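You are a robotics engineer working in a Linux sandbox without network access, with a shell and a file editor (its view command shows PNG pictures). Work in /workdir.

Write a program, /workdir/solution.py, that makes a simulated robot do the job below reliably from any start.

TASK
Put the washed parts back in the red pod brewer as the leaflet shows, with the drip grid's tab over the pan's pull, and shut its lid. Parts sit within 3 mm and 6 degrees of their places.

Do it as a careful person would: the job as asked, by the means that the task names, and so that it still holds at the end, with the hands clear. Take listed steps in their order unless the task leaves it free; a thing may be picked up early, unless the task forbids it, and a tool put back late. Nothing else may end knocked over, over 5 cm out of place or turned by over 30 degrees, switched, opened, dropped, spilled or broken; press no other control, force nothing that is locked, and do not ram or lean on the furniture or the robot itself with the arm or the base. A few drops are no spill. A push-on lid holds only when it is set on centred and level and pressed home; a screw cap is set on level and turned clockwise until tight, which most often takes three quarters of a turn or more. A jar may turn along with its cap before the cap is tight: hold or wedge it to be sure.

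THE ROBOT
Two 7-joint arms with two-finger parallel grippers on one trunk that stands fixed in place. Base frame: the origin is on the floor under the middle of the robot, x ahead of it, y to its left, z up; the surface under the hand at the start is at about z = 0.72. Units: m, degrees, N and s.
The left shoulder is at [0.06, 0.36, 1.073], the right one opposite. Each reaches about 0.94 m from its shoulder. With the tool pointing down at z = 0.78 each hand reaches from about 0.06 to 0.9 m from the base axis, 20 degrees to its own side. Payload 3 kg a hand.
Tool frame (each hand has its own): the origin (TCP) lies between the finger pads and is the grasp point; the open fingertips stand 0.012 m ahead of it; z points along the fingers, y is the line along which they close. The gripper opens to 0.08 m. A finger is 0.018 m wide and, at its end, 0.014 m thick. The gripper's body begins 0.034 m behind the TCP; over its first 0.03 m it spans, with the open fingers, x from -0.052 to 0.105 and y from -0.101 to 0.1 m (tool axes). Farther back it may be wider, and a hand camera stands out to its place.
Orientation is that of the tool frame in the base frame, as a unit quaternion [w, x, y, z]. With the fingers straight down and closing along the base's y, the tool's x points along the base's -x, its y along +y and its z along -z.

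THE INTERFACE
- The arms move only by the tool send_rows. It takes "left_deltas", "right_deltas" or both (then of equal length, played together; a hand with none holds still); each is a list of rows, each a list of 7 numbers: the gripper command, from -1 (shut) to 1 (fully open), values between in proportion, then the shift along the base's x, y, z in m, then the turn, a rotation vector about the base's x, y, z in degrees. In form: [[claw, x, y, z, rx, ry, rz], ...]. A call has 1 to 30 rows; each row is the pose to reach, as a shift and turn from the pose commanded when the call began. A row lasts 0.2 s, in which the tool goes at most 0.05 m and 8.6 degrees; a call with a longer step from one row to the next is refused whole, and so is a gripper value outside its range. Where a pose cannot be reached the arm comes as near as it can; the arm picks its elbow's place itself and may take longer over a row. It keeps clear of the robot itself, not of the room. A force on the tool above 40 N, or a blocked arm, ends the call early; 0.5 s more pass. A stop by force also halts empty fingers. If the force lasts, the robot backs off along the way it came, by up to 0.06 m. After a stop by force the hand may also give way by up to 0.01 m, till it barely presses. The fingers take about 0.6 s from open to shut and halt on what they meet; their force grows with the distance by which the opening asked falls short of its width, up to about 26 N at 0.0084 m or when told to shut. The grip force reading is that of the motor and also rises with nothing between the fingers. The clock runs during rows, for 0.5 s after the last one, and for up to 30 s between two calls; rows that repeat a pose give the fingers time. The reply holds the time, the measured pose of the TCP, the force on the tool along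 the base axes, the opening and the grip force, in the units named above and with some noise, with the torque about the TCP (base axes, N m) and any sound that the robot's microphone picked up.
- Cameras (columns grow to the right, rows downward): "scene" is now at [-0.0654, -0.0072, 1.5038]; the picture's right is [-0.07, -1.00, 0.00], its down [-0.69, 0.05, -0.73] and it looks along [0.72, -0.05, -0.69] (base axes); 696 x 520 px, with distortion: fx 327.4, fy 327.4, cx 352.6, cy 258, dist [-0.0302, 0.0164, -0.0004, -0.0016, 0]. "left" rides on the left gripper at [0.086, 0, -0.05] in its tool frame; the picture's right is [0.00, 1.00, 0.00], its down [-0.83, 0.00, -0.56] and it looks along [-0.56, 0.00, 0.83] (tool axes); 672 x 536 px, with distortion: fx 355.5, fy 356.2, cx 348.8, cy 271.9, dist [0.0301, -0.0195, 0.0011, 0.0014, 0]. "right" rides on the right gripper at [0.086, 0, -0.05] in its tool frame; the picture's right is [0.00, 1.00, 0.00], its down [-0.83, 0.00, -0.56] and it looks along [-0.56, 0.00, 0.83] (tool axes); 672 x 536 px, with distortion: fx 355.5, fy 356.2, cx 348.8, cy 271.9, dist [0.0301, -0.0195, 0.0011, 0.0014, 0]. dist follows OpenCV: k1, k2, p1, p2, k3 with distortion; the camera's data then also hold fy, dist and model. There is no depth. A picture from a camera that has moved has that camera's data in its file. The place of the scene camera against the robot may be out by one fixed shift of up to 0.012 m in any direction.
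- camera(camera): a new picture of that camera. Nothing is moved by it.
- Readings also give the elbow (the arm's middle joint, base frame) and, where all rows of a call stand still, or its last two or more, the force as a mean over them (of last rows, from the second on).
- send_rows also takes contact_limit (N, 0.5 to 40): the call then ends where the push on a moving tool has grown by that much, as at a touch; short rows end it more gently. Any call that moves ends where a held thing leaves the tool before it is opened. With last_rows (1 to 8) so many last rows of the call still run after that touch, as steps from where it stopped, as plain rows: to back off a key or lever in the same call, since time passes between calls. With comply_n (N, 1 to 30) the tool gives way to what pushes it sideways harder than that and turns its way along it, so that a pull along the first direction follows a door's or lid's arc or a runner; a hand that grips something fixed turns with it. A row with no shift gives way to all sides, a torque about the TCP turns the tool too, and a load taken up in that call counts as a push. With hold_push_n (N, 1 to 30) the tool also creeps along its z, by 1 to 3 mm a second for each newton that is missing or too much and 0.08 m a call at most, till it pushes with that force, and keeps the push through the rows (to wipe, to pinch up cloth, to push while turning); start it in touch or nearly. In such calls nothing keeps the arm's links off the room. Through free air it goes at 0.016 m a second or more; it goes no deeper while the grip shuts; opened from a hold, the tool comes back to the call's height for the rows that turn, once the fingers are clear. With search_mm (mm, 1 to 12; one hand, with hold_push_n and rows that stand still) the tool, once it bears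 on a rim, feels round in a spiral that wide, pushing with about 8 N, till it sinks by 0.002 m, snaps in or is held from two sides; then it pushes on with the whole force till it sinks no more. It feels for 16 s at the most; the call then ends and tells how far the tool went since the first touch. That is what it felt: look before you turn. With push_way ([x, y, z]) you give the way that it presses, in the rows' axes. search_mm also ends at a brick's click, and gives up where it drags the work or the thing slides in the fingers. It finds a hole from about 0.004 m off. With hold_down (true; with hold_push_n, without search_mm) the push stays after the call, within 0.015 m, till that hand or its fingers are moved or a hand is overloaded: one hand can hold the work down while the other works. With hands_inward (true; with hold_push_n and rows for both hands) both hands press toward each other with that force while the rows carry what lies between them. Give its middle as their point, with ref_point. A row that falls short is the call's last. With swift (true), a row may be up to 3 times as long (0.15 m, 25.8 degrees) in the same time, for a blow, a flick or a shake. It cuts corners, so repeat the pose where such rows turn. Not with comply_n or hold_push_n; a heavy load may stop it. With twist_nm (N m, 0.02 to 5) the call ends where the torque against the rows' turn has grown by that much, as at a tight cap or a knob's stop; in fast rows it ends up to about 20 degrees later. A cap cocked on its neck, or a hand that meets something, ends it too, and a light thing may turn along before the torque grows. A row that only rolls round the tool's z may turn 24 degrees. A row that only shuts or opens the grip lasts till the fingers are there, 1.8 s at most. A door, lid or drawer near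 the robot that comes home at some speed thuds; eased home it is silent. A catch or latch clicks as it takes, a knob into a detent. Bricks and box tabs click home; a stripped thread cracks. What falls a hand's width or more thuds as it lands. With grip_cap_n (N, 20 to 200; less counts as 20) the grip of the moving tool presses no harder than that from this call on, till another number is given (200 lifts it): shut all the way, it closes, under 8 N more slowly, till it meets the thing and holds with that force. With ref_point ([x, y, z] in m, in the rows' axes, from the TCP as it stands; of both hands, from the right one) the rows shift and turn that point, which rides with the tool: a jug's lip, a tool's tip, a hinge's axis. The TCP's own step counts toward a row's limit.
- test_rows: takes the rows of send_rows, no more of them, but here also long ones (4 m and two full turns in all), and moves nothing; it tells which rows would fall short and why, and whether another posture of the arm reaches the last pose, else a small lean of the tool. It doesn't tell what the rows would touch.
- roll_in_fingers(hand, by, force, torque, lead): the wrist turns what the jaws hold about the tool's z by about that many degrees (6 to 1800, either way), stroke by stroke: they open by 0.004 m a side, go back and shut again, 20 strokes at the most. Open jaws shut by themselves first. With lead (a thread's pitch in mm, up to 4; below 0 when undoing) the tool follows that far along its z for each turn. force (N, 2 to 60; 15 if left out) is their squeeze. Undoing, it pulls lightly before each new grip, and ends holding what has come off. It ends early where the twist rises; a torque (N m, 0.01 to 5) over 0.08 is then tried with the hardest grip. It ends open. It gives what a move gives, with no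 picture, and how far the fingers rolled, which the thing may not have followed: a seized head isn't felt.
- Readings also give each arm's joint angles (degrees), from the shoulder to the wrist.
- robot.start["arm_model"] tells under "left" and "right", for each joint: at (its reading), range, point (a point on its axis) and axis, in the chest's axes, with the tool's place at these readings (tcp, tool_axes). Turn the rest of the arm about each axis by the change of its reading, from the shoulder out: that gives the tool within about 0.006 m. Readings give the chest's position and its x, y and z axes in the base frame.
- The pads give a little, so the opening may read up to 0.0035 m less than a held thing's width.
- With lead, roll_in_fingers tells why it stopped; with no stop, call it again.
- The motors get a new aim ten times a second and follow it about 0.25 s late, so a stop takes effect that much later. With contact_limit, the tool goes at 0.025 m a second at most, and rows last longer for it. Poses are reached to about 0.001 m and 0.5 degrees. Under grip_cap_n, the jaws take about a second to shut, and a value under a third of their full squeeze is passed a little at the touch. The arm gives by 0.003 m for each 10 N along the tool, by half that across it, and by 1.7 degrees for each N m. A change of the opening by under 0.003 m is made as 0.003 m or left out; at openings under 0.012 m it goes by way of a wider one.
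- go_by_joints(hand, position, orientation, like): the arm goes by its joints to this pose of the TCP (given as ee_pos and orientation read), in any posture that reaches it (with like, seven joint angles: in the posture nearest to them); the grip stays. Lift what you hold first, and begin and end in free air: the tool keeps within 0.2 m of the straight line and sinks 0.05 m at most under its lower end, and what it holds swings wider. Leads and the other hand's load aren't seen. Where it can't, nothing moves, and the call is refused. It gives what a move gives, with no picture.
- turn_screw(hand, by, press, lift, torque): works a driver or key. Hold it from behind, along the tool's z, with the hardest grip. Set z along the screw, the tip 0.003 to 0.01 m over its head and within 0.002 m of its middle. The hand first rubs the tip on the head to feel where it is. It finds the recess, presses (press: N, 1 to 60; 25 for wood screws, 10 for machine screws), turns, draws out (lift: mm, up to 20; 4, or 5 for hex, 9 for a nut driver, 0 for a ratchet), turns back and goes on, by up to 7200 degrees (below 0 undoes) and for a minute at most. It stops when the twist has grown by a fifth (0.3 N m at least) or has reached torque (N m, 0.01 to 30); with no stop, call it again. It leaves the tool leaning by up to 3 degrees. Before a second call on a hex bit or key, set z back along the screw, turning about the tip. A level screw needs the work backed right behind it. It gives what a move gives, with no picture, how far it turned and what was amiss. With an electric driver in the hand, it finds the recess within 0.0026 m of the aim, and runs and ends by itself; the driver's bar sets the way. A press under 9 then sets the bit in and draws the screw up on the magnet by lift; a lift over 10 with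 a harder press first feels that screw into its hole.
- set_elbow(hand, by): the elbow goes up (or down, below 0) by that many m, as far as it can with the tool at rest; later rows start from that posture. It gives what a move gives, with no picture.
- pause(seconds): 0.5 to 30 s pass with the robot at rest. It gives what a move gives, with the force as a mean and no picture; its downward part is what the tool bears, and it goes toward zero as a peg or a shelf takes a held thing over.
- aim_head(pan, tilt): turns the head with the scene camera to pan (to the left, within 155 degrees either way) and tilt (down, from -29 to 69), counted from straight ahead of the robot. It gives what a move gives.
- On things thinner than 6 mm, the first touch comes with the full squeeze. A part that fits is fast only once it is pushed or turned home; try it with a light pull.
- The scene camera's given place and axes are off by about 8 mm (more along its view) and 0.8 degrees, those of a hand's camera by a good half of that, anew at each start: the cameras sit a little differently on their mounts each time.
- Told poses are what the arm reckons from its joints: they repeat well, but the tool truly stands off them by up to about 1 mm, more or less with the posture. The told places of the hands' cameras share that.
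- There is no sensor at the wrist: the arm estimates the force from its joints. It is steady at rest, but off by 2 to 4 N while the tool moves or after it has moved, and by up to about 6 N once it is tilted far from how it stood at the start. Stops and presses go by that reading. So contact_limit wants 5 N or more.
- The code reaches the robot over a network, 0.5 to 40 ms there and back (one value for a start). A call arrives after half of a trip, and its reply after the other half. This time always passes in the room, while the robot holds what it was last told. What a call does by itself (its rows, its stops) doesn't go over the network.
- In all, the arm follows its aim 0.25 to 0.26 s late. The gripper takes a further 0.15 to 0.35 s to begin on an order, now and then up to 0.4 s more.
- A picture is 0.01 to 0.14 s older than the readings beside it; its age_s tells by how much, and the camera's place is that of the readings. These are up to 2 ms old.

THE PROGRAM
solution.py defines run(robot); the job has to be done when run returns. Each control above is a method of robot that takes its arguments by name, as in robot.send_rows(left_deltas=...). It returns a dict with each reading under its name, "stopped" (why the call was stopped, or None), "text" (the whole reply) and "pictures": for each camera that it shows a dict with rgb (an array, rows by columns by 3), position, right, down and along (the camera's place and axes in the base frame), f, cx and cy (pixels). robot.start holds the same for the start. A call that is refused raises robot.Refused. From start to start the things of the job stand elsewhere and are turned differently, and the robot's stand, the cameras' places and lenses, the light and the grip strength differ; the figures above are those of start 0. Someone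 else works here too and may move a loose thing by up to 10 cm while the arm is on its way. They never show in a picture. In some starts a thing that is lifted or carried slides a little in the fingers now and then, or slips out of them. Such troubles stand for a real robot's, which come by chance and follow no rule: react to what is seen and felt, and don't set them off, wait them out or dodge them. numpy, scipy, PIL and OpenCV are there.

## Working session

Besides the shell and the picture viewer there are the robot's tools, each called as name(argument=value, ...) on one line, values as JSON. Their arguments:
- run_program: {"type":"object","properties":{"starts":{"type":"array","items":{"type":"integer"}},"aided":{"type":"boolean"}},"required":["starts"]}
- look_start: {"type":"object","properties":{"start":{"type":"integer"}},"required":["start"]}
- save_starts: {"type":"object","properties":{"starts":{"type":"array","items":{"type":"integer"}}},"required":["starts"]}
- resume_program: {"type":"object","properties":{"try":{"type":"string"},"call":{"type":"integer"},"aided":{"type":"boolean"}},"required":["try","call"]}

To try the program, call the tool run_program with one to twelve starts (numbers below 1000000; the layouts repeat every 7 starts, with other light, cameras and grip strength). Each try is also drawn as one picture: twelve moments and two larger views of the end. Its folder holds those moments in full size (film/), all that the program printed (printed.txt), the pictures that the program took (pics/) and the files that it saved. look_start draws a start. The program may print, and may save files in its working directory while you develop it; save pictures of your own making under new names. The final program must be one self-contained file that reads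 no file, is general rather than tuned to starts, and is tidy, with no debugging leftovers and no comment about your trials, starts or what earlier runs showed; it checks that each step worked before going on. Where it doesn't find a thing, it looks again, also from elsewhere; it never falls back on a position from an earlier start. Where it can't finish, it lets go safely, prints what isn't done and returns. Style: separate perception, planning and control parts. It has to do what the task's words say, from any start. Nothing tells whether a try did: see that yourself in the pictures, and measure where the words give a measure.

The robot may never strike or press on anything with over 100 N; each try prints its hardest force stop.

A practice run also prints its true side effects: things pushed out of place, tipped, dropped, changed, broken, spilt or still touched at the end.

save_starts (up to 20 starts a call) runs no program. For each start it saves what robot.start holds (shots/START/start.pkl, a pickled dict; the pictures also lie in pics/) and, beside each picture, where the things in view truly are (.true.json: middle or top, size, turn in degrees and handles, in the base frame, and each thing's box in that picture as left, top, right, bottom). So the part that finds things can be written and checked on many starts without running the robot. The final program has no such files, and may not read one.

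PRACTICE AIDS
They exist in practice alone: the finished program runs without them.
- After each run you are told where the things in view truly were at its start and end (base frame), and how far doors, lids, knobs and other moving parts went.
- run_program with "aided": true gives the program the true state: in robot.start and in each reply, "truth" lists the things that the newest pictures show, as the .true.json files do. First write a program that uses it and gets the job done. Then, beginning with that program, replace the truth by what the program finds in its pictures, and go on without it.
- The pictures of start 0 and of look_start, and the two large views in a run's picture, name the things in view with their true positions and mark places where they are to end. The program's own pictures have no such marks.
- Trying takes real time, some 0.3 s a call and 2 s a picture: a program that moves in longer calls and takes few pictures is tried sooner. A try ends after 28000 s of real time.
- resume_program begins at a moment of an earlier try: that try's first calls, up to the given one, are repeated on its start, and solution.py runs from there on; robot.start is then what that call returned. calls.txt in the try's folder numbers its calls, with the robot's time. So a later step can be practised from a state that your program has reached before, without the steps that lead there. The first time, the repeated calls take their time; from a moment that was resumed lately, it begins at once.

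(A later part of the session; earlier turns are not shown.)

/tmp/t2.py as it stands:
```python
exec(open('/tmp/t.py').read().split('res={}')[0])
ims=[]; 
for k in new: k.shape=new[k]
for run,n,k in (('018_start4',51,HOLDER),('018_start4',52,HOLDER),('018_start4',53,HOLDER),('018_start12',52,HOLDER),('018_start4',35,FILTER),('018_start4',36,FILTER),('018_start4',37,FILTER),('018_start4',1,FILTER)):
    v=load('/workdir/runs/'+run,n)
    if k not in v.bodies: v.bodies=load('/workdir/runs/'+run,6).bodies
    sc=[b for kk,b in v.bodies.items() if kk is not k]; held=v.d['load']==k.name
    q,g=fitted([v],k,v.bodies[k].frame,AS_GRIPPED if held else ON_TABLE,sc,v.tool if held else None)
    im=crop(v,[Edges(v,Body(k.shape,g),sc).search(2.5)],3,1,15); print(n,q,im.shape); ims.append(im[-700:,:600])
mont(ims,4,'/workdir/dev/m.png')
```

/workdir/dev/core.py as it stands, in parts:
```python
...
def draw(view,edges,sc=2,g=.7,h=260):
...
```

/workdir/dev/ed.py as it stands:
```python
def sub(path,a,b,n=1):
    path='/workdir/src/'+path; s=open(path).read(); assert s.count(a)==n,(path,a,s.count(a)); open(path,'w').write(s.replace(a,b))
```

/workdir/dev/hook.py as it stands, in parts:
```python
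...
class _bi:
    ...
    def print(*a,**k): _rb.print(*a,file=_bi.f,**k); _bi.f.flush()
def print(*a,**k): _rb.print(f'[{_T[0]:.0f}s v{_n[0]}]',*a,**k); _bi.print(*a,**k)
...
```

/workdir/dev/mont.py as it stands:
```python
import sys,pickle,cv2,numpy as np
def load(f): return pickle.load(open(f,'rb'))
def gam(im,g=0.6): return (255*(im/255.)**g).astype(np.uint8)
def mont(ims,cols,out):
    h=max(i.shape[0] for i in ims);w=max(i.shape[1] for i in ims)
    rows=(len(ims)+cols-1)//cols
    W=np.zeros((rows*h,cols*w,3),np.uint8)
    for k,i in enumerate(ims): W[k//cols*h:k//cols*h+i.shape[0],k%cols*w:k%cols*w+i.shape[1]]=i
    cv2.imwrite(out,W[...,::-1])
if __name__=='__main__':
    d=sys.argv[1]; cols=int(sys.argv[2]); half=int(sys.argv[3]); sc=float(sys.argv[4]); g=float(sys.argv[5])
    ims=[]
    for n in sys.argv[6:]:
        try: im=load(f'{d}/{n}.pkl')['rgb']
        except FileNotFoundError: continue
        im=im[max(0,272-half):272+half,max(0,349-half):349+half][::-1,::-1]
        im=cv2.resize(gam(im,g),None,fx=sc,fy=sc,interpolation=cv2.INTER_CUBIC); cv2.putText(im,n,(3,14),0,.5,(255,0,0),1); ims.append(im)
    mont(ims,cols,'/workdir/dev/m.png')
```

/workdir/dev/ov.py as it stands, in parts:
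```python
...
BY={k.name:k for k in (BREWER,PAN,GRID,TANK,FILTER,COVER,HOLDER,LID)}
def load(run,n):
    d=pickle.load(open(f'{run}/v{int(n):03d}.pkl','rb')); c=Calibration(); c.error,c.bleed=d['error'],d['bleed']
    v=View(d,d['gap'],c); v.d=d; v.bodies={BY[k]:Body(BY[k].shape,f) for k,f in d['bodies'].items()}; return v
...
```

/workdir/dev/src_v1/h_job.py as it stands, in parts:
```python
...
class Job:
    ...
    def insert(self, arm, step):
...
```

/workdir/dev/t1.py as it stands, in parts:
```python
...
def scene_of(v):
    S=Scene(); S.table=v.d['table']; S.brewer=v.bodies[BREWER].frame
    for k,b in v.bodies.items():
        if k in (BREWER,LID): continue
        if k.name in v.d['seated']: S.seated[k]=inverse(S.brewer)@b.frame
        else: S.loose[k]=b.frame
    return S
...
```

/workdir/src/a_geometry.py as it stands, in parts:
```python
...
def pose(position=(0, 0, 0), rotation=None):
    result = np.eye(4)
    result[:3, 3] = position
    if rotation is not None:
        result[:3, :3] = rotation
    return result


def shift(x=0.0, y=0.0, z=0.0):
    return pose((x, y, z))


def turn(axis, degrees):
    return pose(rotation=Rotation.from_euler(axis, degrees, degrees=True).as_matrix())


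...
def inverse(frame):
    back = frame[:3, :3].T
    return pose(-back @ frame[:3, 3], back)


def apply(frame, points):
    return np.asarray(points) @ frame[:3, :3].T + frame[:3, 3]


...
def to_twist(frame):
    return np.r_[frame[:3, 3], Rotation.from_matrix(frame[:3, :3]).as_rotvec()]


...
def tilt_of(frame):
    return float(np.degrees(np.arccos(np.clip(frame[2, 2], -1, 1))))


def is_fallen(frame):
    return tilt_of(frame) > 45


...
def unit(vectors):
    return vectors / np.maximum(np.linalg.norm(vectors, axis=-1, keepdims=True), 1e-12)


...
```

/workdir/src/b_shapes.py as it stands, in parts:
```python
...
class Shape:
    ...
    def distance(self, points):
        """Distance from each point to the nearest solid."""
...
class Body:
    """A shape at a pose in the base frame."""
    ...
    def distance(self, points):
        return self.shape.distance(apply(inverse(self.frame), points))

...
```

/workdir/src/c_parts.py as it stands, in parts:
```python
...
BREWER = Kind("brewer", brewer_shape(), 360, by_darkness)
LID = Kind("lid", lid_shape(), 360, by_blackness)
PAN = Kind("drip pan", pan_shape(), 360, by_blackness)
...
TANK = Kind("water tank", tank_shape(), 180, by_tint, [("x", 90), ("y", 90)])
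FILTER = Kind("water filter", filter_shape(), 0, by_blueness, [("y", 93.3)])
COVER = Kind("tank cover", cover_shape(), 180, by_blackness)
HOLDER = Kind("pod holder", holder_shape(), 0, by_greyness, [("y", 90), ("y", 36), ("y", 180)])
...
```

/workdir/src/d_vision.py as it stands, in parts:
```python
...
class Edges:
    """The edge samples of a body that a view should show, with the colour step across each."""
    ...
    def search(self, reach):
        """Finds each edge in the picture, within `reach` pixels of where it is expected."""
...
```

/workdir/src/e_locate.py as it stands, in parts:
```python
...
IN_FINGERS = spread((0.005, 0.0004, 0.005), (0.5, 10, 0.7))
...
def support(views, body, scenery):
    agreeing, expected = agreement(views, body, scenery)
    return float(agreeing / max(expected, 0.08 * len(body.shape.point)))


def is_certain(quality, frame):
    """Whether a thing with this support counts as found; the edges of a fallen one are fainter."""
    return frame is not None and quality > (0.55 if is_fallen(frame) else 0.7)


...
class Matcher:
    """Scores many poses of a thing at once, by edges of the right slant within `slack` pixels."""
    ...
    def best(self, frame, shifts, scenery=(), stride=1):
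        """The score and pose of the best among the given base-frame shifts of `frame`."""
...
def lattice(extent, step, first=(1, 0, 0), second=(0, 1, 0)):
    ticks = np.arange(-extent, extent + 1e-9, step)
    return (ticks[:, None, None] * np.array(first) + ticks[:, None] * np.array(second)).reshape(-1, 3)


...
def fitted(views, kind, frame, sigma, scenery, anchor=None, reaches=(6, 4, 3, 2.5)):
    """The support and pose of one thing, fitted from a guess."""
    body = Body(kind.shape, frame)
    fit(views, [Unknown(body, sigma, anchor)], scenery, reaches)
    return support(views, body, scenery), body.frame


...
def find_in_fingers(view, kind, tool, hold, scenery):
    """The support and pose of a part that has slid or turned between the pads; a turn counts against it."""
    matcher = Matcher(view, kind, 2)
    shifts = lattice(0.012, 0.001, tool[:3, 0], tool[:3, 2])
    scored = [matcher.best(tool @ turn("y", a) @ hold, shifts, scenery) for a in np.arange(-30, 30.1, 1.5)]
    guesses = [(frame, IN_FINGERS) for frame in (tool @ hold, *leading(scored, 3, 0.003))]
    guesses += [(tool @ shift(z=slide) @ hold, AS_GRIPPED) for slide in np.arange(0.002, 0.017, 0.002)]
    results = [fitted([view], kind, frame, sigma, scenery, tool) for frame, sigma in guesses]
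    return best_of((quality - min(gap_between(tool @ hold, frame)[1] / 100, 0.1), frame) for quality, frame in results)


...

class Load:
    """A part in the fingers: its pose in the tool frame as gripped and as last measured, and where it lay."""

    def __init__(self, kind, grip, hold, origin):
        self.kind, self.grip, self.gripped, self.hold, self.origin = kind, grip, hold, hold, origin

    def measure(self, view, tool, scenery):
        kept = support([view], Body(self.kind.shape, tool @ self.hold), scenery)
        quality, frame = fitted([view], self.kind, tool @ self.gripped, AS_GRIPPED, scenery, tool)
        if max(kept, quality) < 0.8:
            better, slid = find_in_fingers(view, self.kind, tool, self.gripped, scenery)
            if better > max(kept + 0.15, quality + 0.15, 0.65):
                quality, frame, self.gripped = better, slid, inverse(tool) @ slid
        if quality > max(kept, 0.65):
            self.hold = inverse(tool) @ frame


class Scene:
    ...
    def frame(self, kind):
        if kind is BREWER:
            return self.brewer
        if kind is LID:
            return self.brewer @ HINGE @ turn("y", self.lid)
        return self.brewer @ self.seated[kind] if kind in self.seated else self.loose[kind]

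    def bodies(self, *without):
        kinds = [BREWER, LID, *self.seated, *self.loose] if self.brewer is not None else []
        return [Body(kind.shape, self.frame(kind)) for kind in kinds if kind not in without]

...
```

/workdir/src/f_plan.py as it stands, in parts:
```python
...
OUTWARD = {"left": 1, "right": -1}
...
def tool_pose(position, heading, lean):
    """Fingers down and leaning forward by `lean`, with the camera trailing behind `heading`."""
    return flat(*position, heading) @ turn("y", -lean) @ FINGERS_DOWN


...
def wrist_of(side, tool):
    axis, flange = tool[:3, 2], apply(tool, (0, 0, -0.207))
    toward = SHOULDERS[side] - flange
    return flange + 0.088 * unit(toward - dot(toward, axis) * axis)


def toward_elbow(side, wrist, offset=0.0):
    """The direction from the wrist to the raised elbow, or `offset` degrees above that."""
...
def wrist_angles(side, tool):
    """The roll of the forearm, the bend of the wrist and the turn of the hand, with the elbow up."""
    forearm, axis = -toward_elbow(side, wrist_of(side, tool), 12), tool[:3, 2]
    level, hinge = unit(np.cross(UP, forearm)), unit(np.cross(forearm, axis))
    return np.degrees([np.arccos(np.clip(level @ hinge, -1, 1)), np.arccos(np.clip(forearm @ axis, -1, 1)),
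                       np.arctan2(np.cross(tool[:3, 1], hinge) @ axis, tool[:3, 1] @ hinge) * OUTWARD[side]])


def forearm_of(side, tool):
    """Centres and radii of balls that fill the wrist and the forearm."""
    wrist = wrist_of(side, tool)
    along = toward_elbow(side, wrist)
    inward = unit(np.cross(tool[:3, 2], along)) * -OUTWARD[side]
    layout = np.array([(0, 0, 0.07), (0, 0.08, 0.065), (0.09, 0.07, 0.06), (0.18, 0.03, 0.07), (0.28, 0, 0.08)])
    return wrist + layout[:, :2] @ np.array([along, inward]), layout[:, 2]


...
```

```bash
cd /workdir; cat dev/core.py | head -50; cat > dev/x1.py <<'E'
import sys; sys.path.insert(0,'/workdir/dev')
from ov import *
ims=[]
for run,n in (('023_start38',51),('022_start21',51)):
    v=load('/workdir/runs/'+run,n)
    es=[Edges(v,v.bodies[k],[x for kk,x in v.bodies.items() if kk is not k]).search(2.5) for k in (COVER,BREWER)]
    print([ (len(e),int(np.sum(e.found&(abs(e.offset)<1)))) for e in es],0.08*len(COVER.shape.point),0.08*len(BREWER.shape.point))
    ims.append(draw(v,es,1.5,.6,0))
mont(ims,2,'/workdir/dev/m.png')
E
python3 dev/x1.py
```

```text
import sys,glob,pickle,json,os,time
sys.path.insert(0,'/workdir/dev')
for f in sorted(glob.glob('/workdir/src/[a-y]_*.py')): exec(compile(open(f).read(),f,'exec'))
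from mont import mont,gam
KINDS={'red pod brewer':BREWER,'pod holder':HOLDER,'slim water tank':TANK,'water filter':FILTER,'tank cover':COVER,'black drip pan':PAN,'drip grid':GRID}
OFF={BREWER:(0,.036),PAN:(.0125,0)}
F=np.array([1e3]*3+[57.296]*3)
def true_frames(things):
    things=things["things"] if isinstance(things,dict) else things
    return {KINDS[t['name']]:flat(*t['centre'][:2],t['foot_top_z'][0],t['yaw']+90)@shift(*OFF.get(KINDS[t['name']],(0,0))) for t in things if t['name'] in KINDS}
def draw(view,edges,sc=2,g=.7,h=260):
    im=cv2.resize(gam((view.rgb*255).astype(np.uint8),g),None,fx=sc,fy=sc,interpolation=cv2.INTER_CUBIC)
    for e in edges:
        for i,p in enumerate(e.pixel):
            q=(p+.5)*sc-.5; ok=e.found[i] and abs(e.offset[i])<1
            cv2.circle(im,tuple(np.round(q*8).astype(int)),10,(0,255,0) if ok else ((255,255,0) if e.found[i] else (255,0,255)),-1,cv2.LINE_AA,3)
    if h:
        P=np.vstack([e.pixel for e in edges]); c=(P.min(0)+P.max(0))/2*sc
        c=np.clip(c,h,np.array(im.shape[1::-1])-h).astype(int); im=im[c[1]-h:c[1]+h,c[0]-h:c[0]+h]
    return np.ascontiguousarray(im[::-1,::-1])
[(54, 9), (35, 19)] 29.44 126.08
[(61, 1), (103, 83)] 29.44 126.08
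```

View /workdir/dev/m.png

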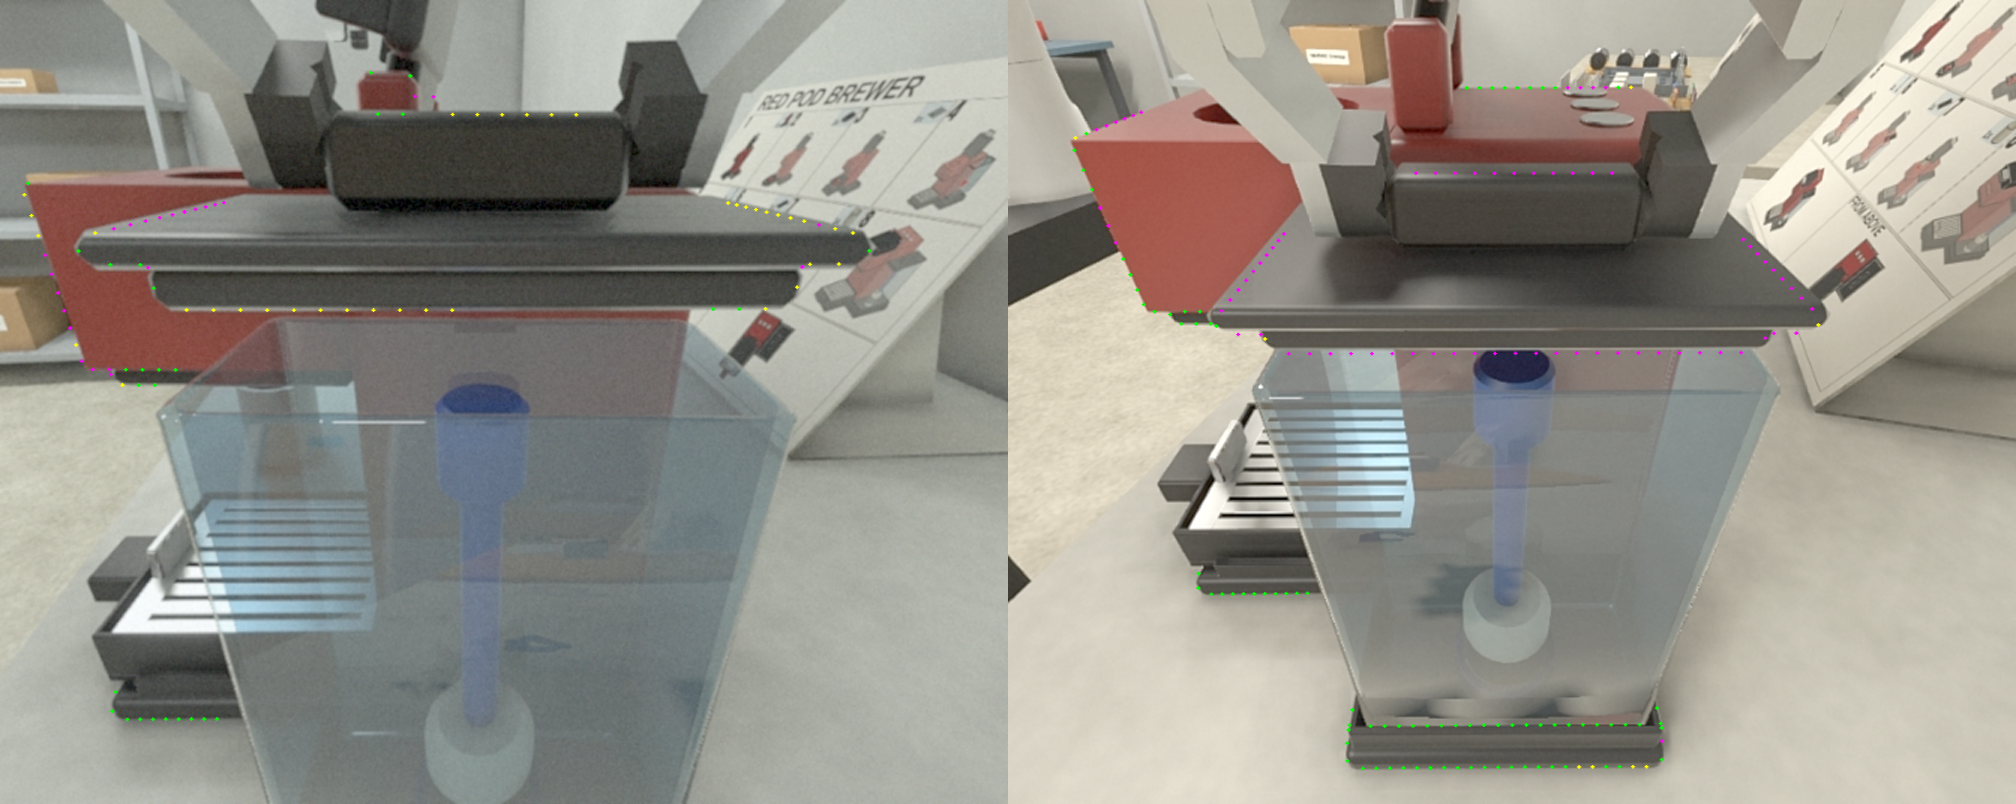

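```bash
cd /workdir; cat > dev/fk.py <<'E'
import sys; sys.path.insert(0,'/workdir/dev')
from t1 import *
AM=pickle.load(open('/workdir/shots/0/start.pkl','rb'))['arm_model']
def fk(side,q):
    m=AM[side]; T=shift(0,0,1.073); out=[]
    for at,p,ax,a in zip(m['at'],m['point'],m['axis'],q):
        p,ax=np.array(p),np.array(ax)
        out.append((apply(T,p),T[:3,:3]@ax))
        T=T@pose(p)@pose(rotation=Rotation.from_rotvec(np.radians(a-at)*ax).as_matrix())@pose(-p)
    return out,T@pose(m['tcp'],np.array(m['tool_axes']).T)
if __name__=='__main__':
    np.set_printoptions(precision=3)
    J,tool=fk('right',[10.6, 57.8, -4.8, 87.6, 23.4, 5.0, -18.9])
    for p,a in J: print(p,a)
    print(tool); t=tool_pose((.832,-.301,.767),5,30); print(forearm_of('right',t),wrist_angles('right',t))
    S=scene_of(load('/workdir/runs/023_start38',44))
    c,r=forearm_of('right',t)
    for k in (BREWER,LID,TANK,FILTER,PAN,HOLDER): print(k.name,S.frame(k)[:3,3],Body(k.shape,S.frame(k)).distance(c)-r)
E
python3 dev/fk.py; grep -E 'v4[2-9] right' runs/023_start38/joints.txt | cut -c1-200 | head -24; grep -E '<<stop|PLAN tank cover' runs/023_start38/log.txt | cut -c1-250
```

```text
[ 0.06  -0.36   1.073] [0. 0. 1.]
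[ 0.06  -0.36   1.073] [-0.184  0.983  0.   ]
[ 0.323 -0.311  1.241] [0.832 0.155 0.533]
[ 0.367 -0.31   1.172] [-0.139  0.988 -0.071]
[ 0.653 -0.288  0.904] [ 0.572  0.022 -0.82 ]
[ 0.653 -0.288  0.904] [0.193 0.968 0.16 ]
[ 0.781 -0.306  0.853] [ 0.5    0.044 -0.865]
[[-0.861 -0.091  0.5    0.831]
 [-0.08   0.996  0.044 -0.301]
 [-0.502 -0.002 -0.865  0.767]
 [ 0.     0.     0.     1.   ]]
(array([[ 0.653, -0.315,  0.902],
       [ 0.648, -0.235,  0.904],
       [ 0.584, -0.25 ,  0.966],
       [ 0.521, -0.295,  1.027],
       [ 0.451, -0.33 ,  1.096]]), array([0.07 , 0.065, 0.06 , 0.07 , 0.08 ])) [ 4.638  4.212 -5.215]
brewer [ 0.701 -0.047  0.721] [0.146 0.081 0.118 0.188 0.268]
lid [ 0.718 -0.05   0.94 ] [0.164 0.095 0.134 0.204 0.279]
water tank [ 0.728 -0.145  0.733] [0.081 0.01  0.083 0.17  0.263]
water filter [ 0.729 -0.146  0.737] [0.106 0.047 0.127 0.214 0.307]
drip pan [ 0.648 -0.039  0.733] [0.197 0.142 0.209 0.282 0.363]
pod holder [0.623 0.112 0.72 ] [0.35  0.279 0.324 0.393 0.467]
266 v42 right [ 0.81 -0.3   0.91] h 5 lean 30 [16.5, 38.1, -11.7, 99.8, 22.4, 13.7, -16.5] [0.313, -0.3031, 1.2721] [0.8 0.  0.3]
268 v42 right [ 0.81 -0.3   0.91] h 5 lean 30 [16.5, 38.1, -11.7, 99.8, 22.4, 13.7, -16.5] [0.313, -0.3031, 1.2721] [0.8 0.1 0.3]
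270 v43 right [ 0.81 -0.3   0.8 ] h 5 lean 30 [11.0, 51.3, -4.6, 95.1, 24.1, 3.8, -19.8] [0.354, -0.3099, 1.2059] [ 0.1 -1.7 -1.1]
271 v44 right [ 0.82 -0.3   0.77] h 5 lean 30 [10.8, 56.1, -4.7, 89.9, 23.6, 4.4, -19.1] [0.3639, -0.3093, 1.1809] [ 1.4 -0.5 -0.5]
273 v44 right [ 0.83 -0.3   0.77] h 5 lean 30 [10.6, 57.8, -4.8, 87.6, 23.4, 5.0, -18.9] [0.3669, -0.31, 1.172] [-0.4 -0.7  0.6]
274 v44 right [ 0.81 -0.3   0.8 ] h 5 lean 30 [11.0, 51.3, -4.7, 95.0, 23.6, 4.0, -19.4] [0.3539, -0.3101, 1.207] [-1.7 -0.1 -0.8]
276 v44 right [ 0.81 -0.3   0.91] h 5 lean 30 [14.9, 37.9, -10.1, 100.2, 21.3, 12.7, -15.6] [0.3129, -0.308, 1.273] [0.4 0.  0.2]
278 v44 right [ 0.81 -0.3   0.91] h 5 lean 30 [14.9, 37.9, -10.1, 100.2, 21.3, 12.7, -15.6] [0.3129, -0.308, 1.272] [ 0.4 -0.2  0. ]
280 v45 right [ 0.81 -0.3   0.8 ] h 5 lean 30 [10.6, 51.4, -4.5, 94.9, 22.3, 4.2, -18.1] [0.3542, -0.311, 1.2061] [2.1 0.9 0. ]
282 v46 right [ 0.82 -0.3   0.77] h 5 lean 30 [10.3, 56.0, -4.3, 90.1, 21.9, 4.1, -17.6] [0.3641, -0.311, 1.1821] [ 1.3 -0.4  0.5]
283 v46 right [ 0.83 -0.3   0.77] h 5 lean 30 [10.2, 57.5, -4.5, 88.0, 21.7, 4.7, -17.4] [0.367, -0.3111, 1.1729] [1.9 0.2 0.5]
284 v46 right [ 0.81 -0.3   0.8 ] h 5 lean 30 [10.5, 51.2, -4.3, 95.3, 22.0, 3.6, -17.8] [0.354, -0.3119, 1.207] [ 1.6 -0.3 -0.1]
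287 v46 right [ 0.81 -0.3   0.91] h 5 lean 30 [14.3, 37.9, -9.8, 99.8, 19.3, 13.4, -14.5] [0.3141, -0.3101, 1.272] [ 1.1 -0.4 -0.2]
288 v46 right [ 0.81 -0.3   0.91] h 5 lean 30 [14.3, 37.9, -9.7, 99.8, 19.3, 13.4, -14.5] [0.3141, -0.3101, 1.272] [ 1.1 -0.7 -0.2]
290 v47 right [ 0.81 -0.3   0.8 ] h 5 lean 30 [9.4, 51.0, -3.2, 95.4, 21.0, 3.8, -17.5] [0.3541, -0.3159, 1.208] [ 0.5 -0.2 -0.1]
292 v48 right [ 0.83 -0.3   0.77] h 5 lean 30 [9.8, 56.1, -3.8, 90.0, 20.5, 3.9, -16.7] [0.365, -0.3131, 1.181] [ 1.2 -0.7 -0.8]
293 v48 right [ 0.83 -0.3   0.77] h 5 lean 31 [9.7, 58.0, -4.1, 87.2, 20.2, 4.6, -16.4] [0.3678, -0.313, 1.1699] [ 0.6 -0.4 -0.8]
294 v48 right [ 0.81 -0.3   0.8 ] h 5 lean 30 [9.3, 51.1, -3.0, 95.5, 20.6, 3.3, -17.2] [0.354, -0.3161, 1.2071] [ 0.6  0.  -1.7]
297 v48 right [ 0.81 -0.3   0.91] h 5 lean 30 [13.6, 37.8, -8.9, 100.0, 18.0, 13.2, -13.7] [0.314, -0.3118, 1.2732] [ 0.3 -0.7  1.4]
298 v48 right [ 0.81 -0.3   0.91] h 5 lean 30 [13.6, 37.8, -8.9, 100.0, 18.0, 13.2, -13.7] [0.314, -0.3118, 1.2732] [ 0.6 -0.6  1.5]
300 v49 right [ 0.81 -0.3   0.8 ] h 5 lean 30 [9.4, 51.1, -3.4, 95.6, 19.2, 3.2, -16.0] [0.3539, -0.316, 1.2081] [ 0.5 -0.7 -0.9]
PLAN tank cover at (0.8405,-0.2975,0.7201) yaw -84.7 tilt 0: ('tank cover', 'right', 'w 0.047 heading 5 lean 30 stop', None) 0.4s
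<<stop 272.7 stopped in row 4 (right hand): the arm was blocked (forearm on something outside); the commanded pose is now t at [0.832, -0.301, 0.767] >>
PLAN tank cover at (0.8407,-0.2990,0.7199) yaw -85.1 tilt 0: ('tank cover', 'right', 'w 0.047 heading 5 lean 30 stop', None) 0.3s
<<stop 282.7 stopped in row 4 (right hand): the arm was blocked (forearm on something outside); the commanded pose is now t at [0.831, -0.301, 0.768] >>
PLAN tank cover at (0.8407,-0.2991,0.7201) yaw -85.0 tilt 0: ('tank cover', 'right', 'w 0.047 heading 5 lean 30 stop', None) 0.3s
<<stop 293.0 stopped in row 5 (right hand): the arm was blocked; the commanded pose is now the measured one at [0.834, -0.302, 0.768] >>
PLAN tank cover at (0.8406,-0.2990,0.7200) yaw -84.9 tilt 0: ('tank cover', 'right', 'w 0.047 heading 5 lean 30 stop', None) 0.3s
```

```bash
cd /workdir; cp -r src dev/src_v3; python3 - <<'E'
import sys; sys.path.insert(0,'/workdir/dev')
from ed import sub
# forearm slack
sub('f_plan.py','''    """Centres and radii of balls that fill the wrist and the forearm."""
    wrist = wrist_of(side, tool)
    along = toward_elbow(side, wrist)
    inward = unit(np.cross(tool[:3, 2], along)) * -OUTWARD[side]
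    layout = np.array([(0, 0, 0.07), (0, 0.08, 0.065), (0.09, 0.07, 0.06), (0.18, 0.03, 0.07), (0.28, 0, 0.08)])
    return wrist + layout[:, :2] @ np.array([along, inward]), layout[:, 2]
''','''    """Centres and radii of balls that fill the wrist and the forearm; a straight wrist may roll aside."""
    wrist = wrist_of(side, tool)
    along = toward_elbow(side, wrist)
    inward = np.cross(tool[:3, 2], along) * -OUTWARD[side]
    slack = 0.004 / max(np.linalg.norm(inward), 0.13)
    layout = np.array([(0, 0, 0.07), (0, 0.08, 0.065), (0.09, 0.07, 0.06), (0.18, 0.03, 0.07), (0.28, 0, 0.08)])
    return wrist + layout[:, :2] @ np.array([along, unit(inward)]), layout[:, 2] + slack
''')
sub('e_locate.py','quality > (0.55 if is_fallen(frame) else 0.7)','quality > (0.6 if is_fallen(frame) else 0.7)')
sub('e_locate.py','lattice(0.012, 0.001, tool[:3, 0], tool[:3, 2])','lattice(0.02, 0.001, tool[:3, 0], tool[:3, 2])')
sub('e_locate.py','''class Load:
    """A part in the fingers: its pose in the tool frame as gripped and as last measured, and where it lay."""

    def __init__(self, kind, grip, hold, origin):
        self.kind, self.grip, self.gripped, self.hold, self.origin = kind, grip, hold, hold, origin

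    def measure(self, view, tool, scenery):
        kept = support([view], Body(self.kind.shape, tool @ self.hold), scenery)
''','''def outdoes(quality, rival, lead):
    """Whether a fit is good and has this lead over a rival, or is fair and far ahead of it."""
    return quality > max(rival + lead, 0.65) or quality > max(rival + 0.3, 0.5)


class Load:
    """A part in the fingers: its pose in the tool frame as gripped and as last measured, and where it lay."""

    def __init__(self, kind, grip, hold, origin):
        self.kind, self.grip, self.gripped, self.hold, self.origin = kind, grip, hold, hold, origin

    def measure(self, view, tool, scenery):
        kept = support([view], Body(self.kind.shape, tool @ self.hold), scenery)
''')
sub('e_locate.py','if better > max(kept + 0.15, quality + 0.15, 0.65):','if outdoes(better, max(kept, quality), 0.15):')
sub('e_locate.py','if quality > max(kept, 0.65):','if outdoes(quality, kept, 0):')
E
python3 dev/t2.py | grep -E 'array|None$|layout' | cut -c1-150
cat > dev/t14.py <<'E'
"""replay Load.measure over the saved views of runs"""
import sys; sys.path.insert(0,'/workdir/dev')
from t1 import *
def err(v,kind,f):
    t=[t for n,t in v.d['truth'].items() if n.endswith(kind.name)]
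    return np.round((apply(f,kind.middle)-t[0]['centre'])*1e3,1) if t else None
for a in sys.argv[1:]:
    run,ns=a.split(':'); L=None
    for n in ns.split(','):
        v=load('/workdir/runs/'+run,n); kind=BY[v.d['load']]
        if L is None: L=Load(kind,None,inverse(v.tool)@v.bodies[kind].frame,None)
        sc=[b for k,b in v.bodies.items() if k is not kind]; t=time.process_time()
        L.measure(v,v.tool,sc); f=v.tool@L.hold
        print(run,n,kind.name,'%.2f'%support([v],Body(kind.shape,f),sc),err(v,kind,f),'was',err(v,kind,v.bodies[kind].frame),'tilt %.1f'%tilt_of(f),'%.1fs'%(time.process_time()-t))
E
python3 dev/t14.py 023_start32:33,35,37 023_start32:35 022_start21:50,51,52 022_start24:43,44,45,46,49 023_start38:51,52,53 023_start31:44,45,47
```

```text
('tank cover', 'right', 0.011, -48, 40, 37, (array([ 0.71, -0.3 ,  0.72]), 0)) 1.3246147632598877
layout 0
   ('drip grid', 'left', 0.005, 0, -89, 15, (array([0.7 , 0.29, 0.72]), 0)) 1.6
layout 1
   ('pod holder', 'left', 0.051, 0, -1, 0, (array([0.81, 0.39, 0.72]), 0)) 2.2
layout 2
   ('pod holder', 'left', 0.051, 0, -5, 15, (array([0.65, 0.34, 0.72]), 0)) 2.2
   ('tank cover', 'right', 0.011, 0, 104, 15, (array([ 0.69, -0.34,  0.72]), 0)) 1.7
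layout 3
   ('tank cover', 'right', 0.047, 0, 5, 0, (array([ 0.7 , -0.35,  0.72]), 0)) 1.5
layout 4
   ('tank cover', 'right', 0.011, -48, 39, 37, (array([ 0.71, -0.3 ,  0.72]), 0)) 1.2
layout 5
   ('drip grid', 'left', 0.005, 0, -73, 15, (array([0.69, 0.29, 0.72]), 0)) 1.7
layout 6
023_start32 33 water tank 0.07 [-3.8 13.8 13.8] was [-3.8 13.8 13.8] tilt 0.0 0.9s
023_start32 35 water tank 0.00 [ -0.1 -37.6  17.2] was [ -0.1 -37.6  17.2] tilt 0.1 0.8s
023_start32 37 water tank 0.01 [ -2.  -37.4  12.2] was [ -2.  -37.4  12.2] tilt 0.0 0.8s
023_start32 35 water tank 0.00 [ -0.1 -37.6  17.2] was [ -0.1 -37.6  17.2] tilt 0.1 0.8s
022_start21 50 tank cover 0.60 [-0.3  0.7 -0.9] was [-0.8  1.5 -2.8] tilt 0.0 0.8s
022_start21 51 tank cover 0.69 [-0.7  0.1 -1.4] was [-1.2  0.9 -3.2] tilt 0.0 0.8s
022_start21 52 tank cover 0.70 [-0.2  0.8 -0.5] was [-0.7  1.6 -2.4] tilt 0.0 0.7s
022_start24 43 tank cover 0.61 [-1.4  0.3 -0.1] was [-1.7 -0.9 -0.8] tilt 0.0 0.8s
022_start24 44 tank cover 0.58 [-1.3  0.9 -0. ] was [-1.6 -0.3 -0.7] tilt 0.0 0.8s
022_start24 45 tank cover 0.58 [-1.3  0.9 -0.2] was [-1.6 -0.3 -0.9] tilt 0.0 0.8s
022_start24 46 tank cover 0.46 [-0.7  0.6 -0.3] was [-1.1 -0.7 -1. ] tilt 0.0 0.7s
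022_start24 49 tank cover 0.73 [-1.7 -0.4 -0.5] was [-1.9 -0.4 -1.1] tilt 0.0 0.7s
023_start38 51 tank cover 0.53 [1.1 1.8 0.4] was [ 1.   1.9 -0.1] tilt 0.0 0.8s
023_start38 52 tank cover 0.67 [1.4 1.1 0.7] was [1.3 1.2 0.2] tilt 0.0 0.8s
023_start38 53 tank cover 0.59 [1.  1.  0.9] was [1.  0.9 1.4] tilt 0.0 0.7s
023_start31 44 tank cover 0.52 [-0.4  0.4  0.6] was [-0.7 -1.2  0.1] tilt 0.0 0.8s
023_start31 45 tank cover 0.65 [-1.  -0.1  1.1] was [-1.2 -1.7  0.6] tilt 0.0 0.8s
023_start31 47 tank cover 0.14 [-0.7  0.4  1.4] was [-0.6  0.4  1.4] tilt 0.0 0.7s
```

```bash
cd /workdir; cat > dev/x1.py <<'E'
import sys; sys.path.insert(0,'/workdir/dev')
from t1 import *
ims=[]
for n in (33,35):
    v=load('/workdir/runs/023_start32',n); kind=TANK; sc=[b for k,b in v.bodies.items() if k is not kind]
    hold=inverse(v.tool)@v.bodies[kind].frame; tool=v.tool
    t=[t for nm,t in v.d['truth'].items() if nm.endswith(kind.name)][0]
    res=[]
    for a in np.arange(-20,21,1.5):
        f=tool@turn('y',a)@hold; f=pose(t['centre']-apply(f,kind.middle))@f
        q,g=fitted([v],kind,f,IN_FINGERS,sc,tool); res.append((q,g,a))
    q,g,a=max(res,key=lambda r:r[0]); print(n,q,a,to_twist(inverse(tool)@g@inverse(hold))*F,apply(g,kind.middle)-t['centre'])
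    m=Matcher(v,kind,2); print('match at truth',m.best(g,np.zeros((1,3)),sc)[0])
    shifts=lattice(0.02,0.001,tool[:3,0],tool[:3,2])
    scored=[m.best(tool@turn('y',a)@hold,shifts,sc) for a in np.arange(-30,30.1,1.5)]
    for s,f in sorted(scored,key=lambda e:-e[0])[:5]: print('  ',round(s,2),to_twist(inverse(tool)@f@inverse(hold))*F, round(fitted([v],kind,f,IN_FINGERS,sc,tool)[0],2))
    ims.append(draw(v,[Edges(v,Body(kind.shape,g),sc).search(2.5)],1.5,.8,0))
mont(ims,2,'/workdir/dev/m.png')
E
python3 dev/x1.py
```

```text
33 0.9052631578947369 1.0 [12.75  0.03 11.01 -0.4   3.55 -0.13] [-0.  0. -0.]
match at truth 1.026918212687633e-07
   0.17 [-12.  -0.  20.   0. -30.   0.] 0.17
   0.17 [-12.   -0.   20.   -0.  -28.5   0. ] 0.24
   0.16 [-18.  -0.  20.  -0. -27.   0.] 0.31
   0.16 [-20.   -0.   20.   -0.  -25.5   0. ] 0.3
   0.16 [-19.  -0.  20.  -0. -24.   0.] 0.27
35 0.819672131147541 -15.5 [-14.97   0.26  23.82  -0.4  -14.73  -0.11] [-0.  0.  0.]
match at truth 0.4909879267215729
   0.57 [-15.    -0.    -1.01   0.   -16.5    0.  ] 0.55
   0.55 [-13.    -0.    -3.01   0.   -18.     0.  ] 0.43
   0.54 [-17.     0.    -5.01  -0.   -15.     0.  ] 0.54
   0.53 [-13.     0.     8.99   0.   -19.5    0.  ] 0.41
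   0.52 [-13.     0.    19.99  -0.   -21.    -0.  ] 0.4
```

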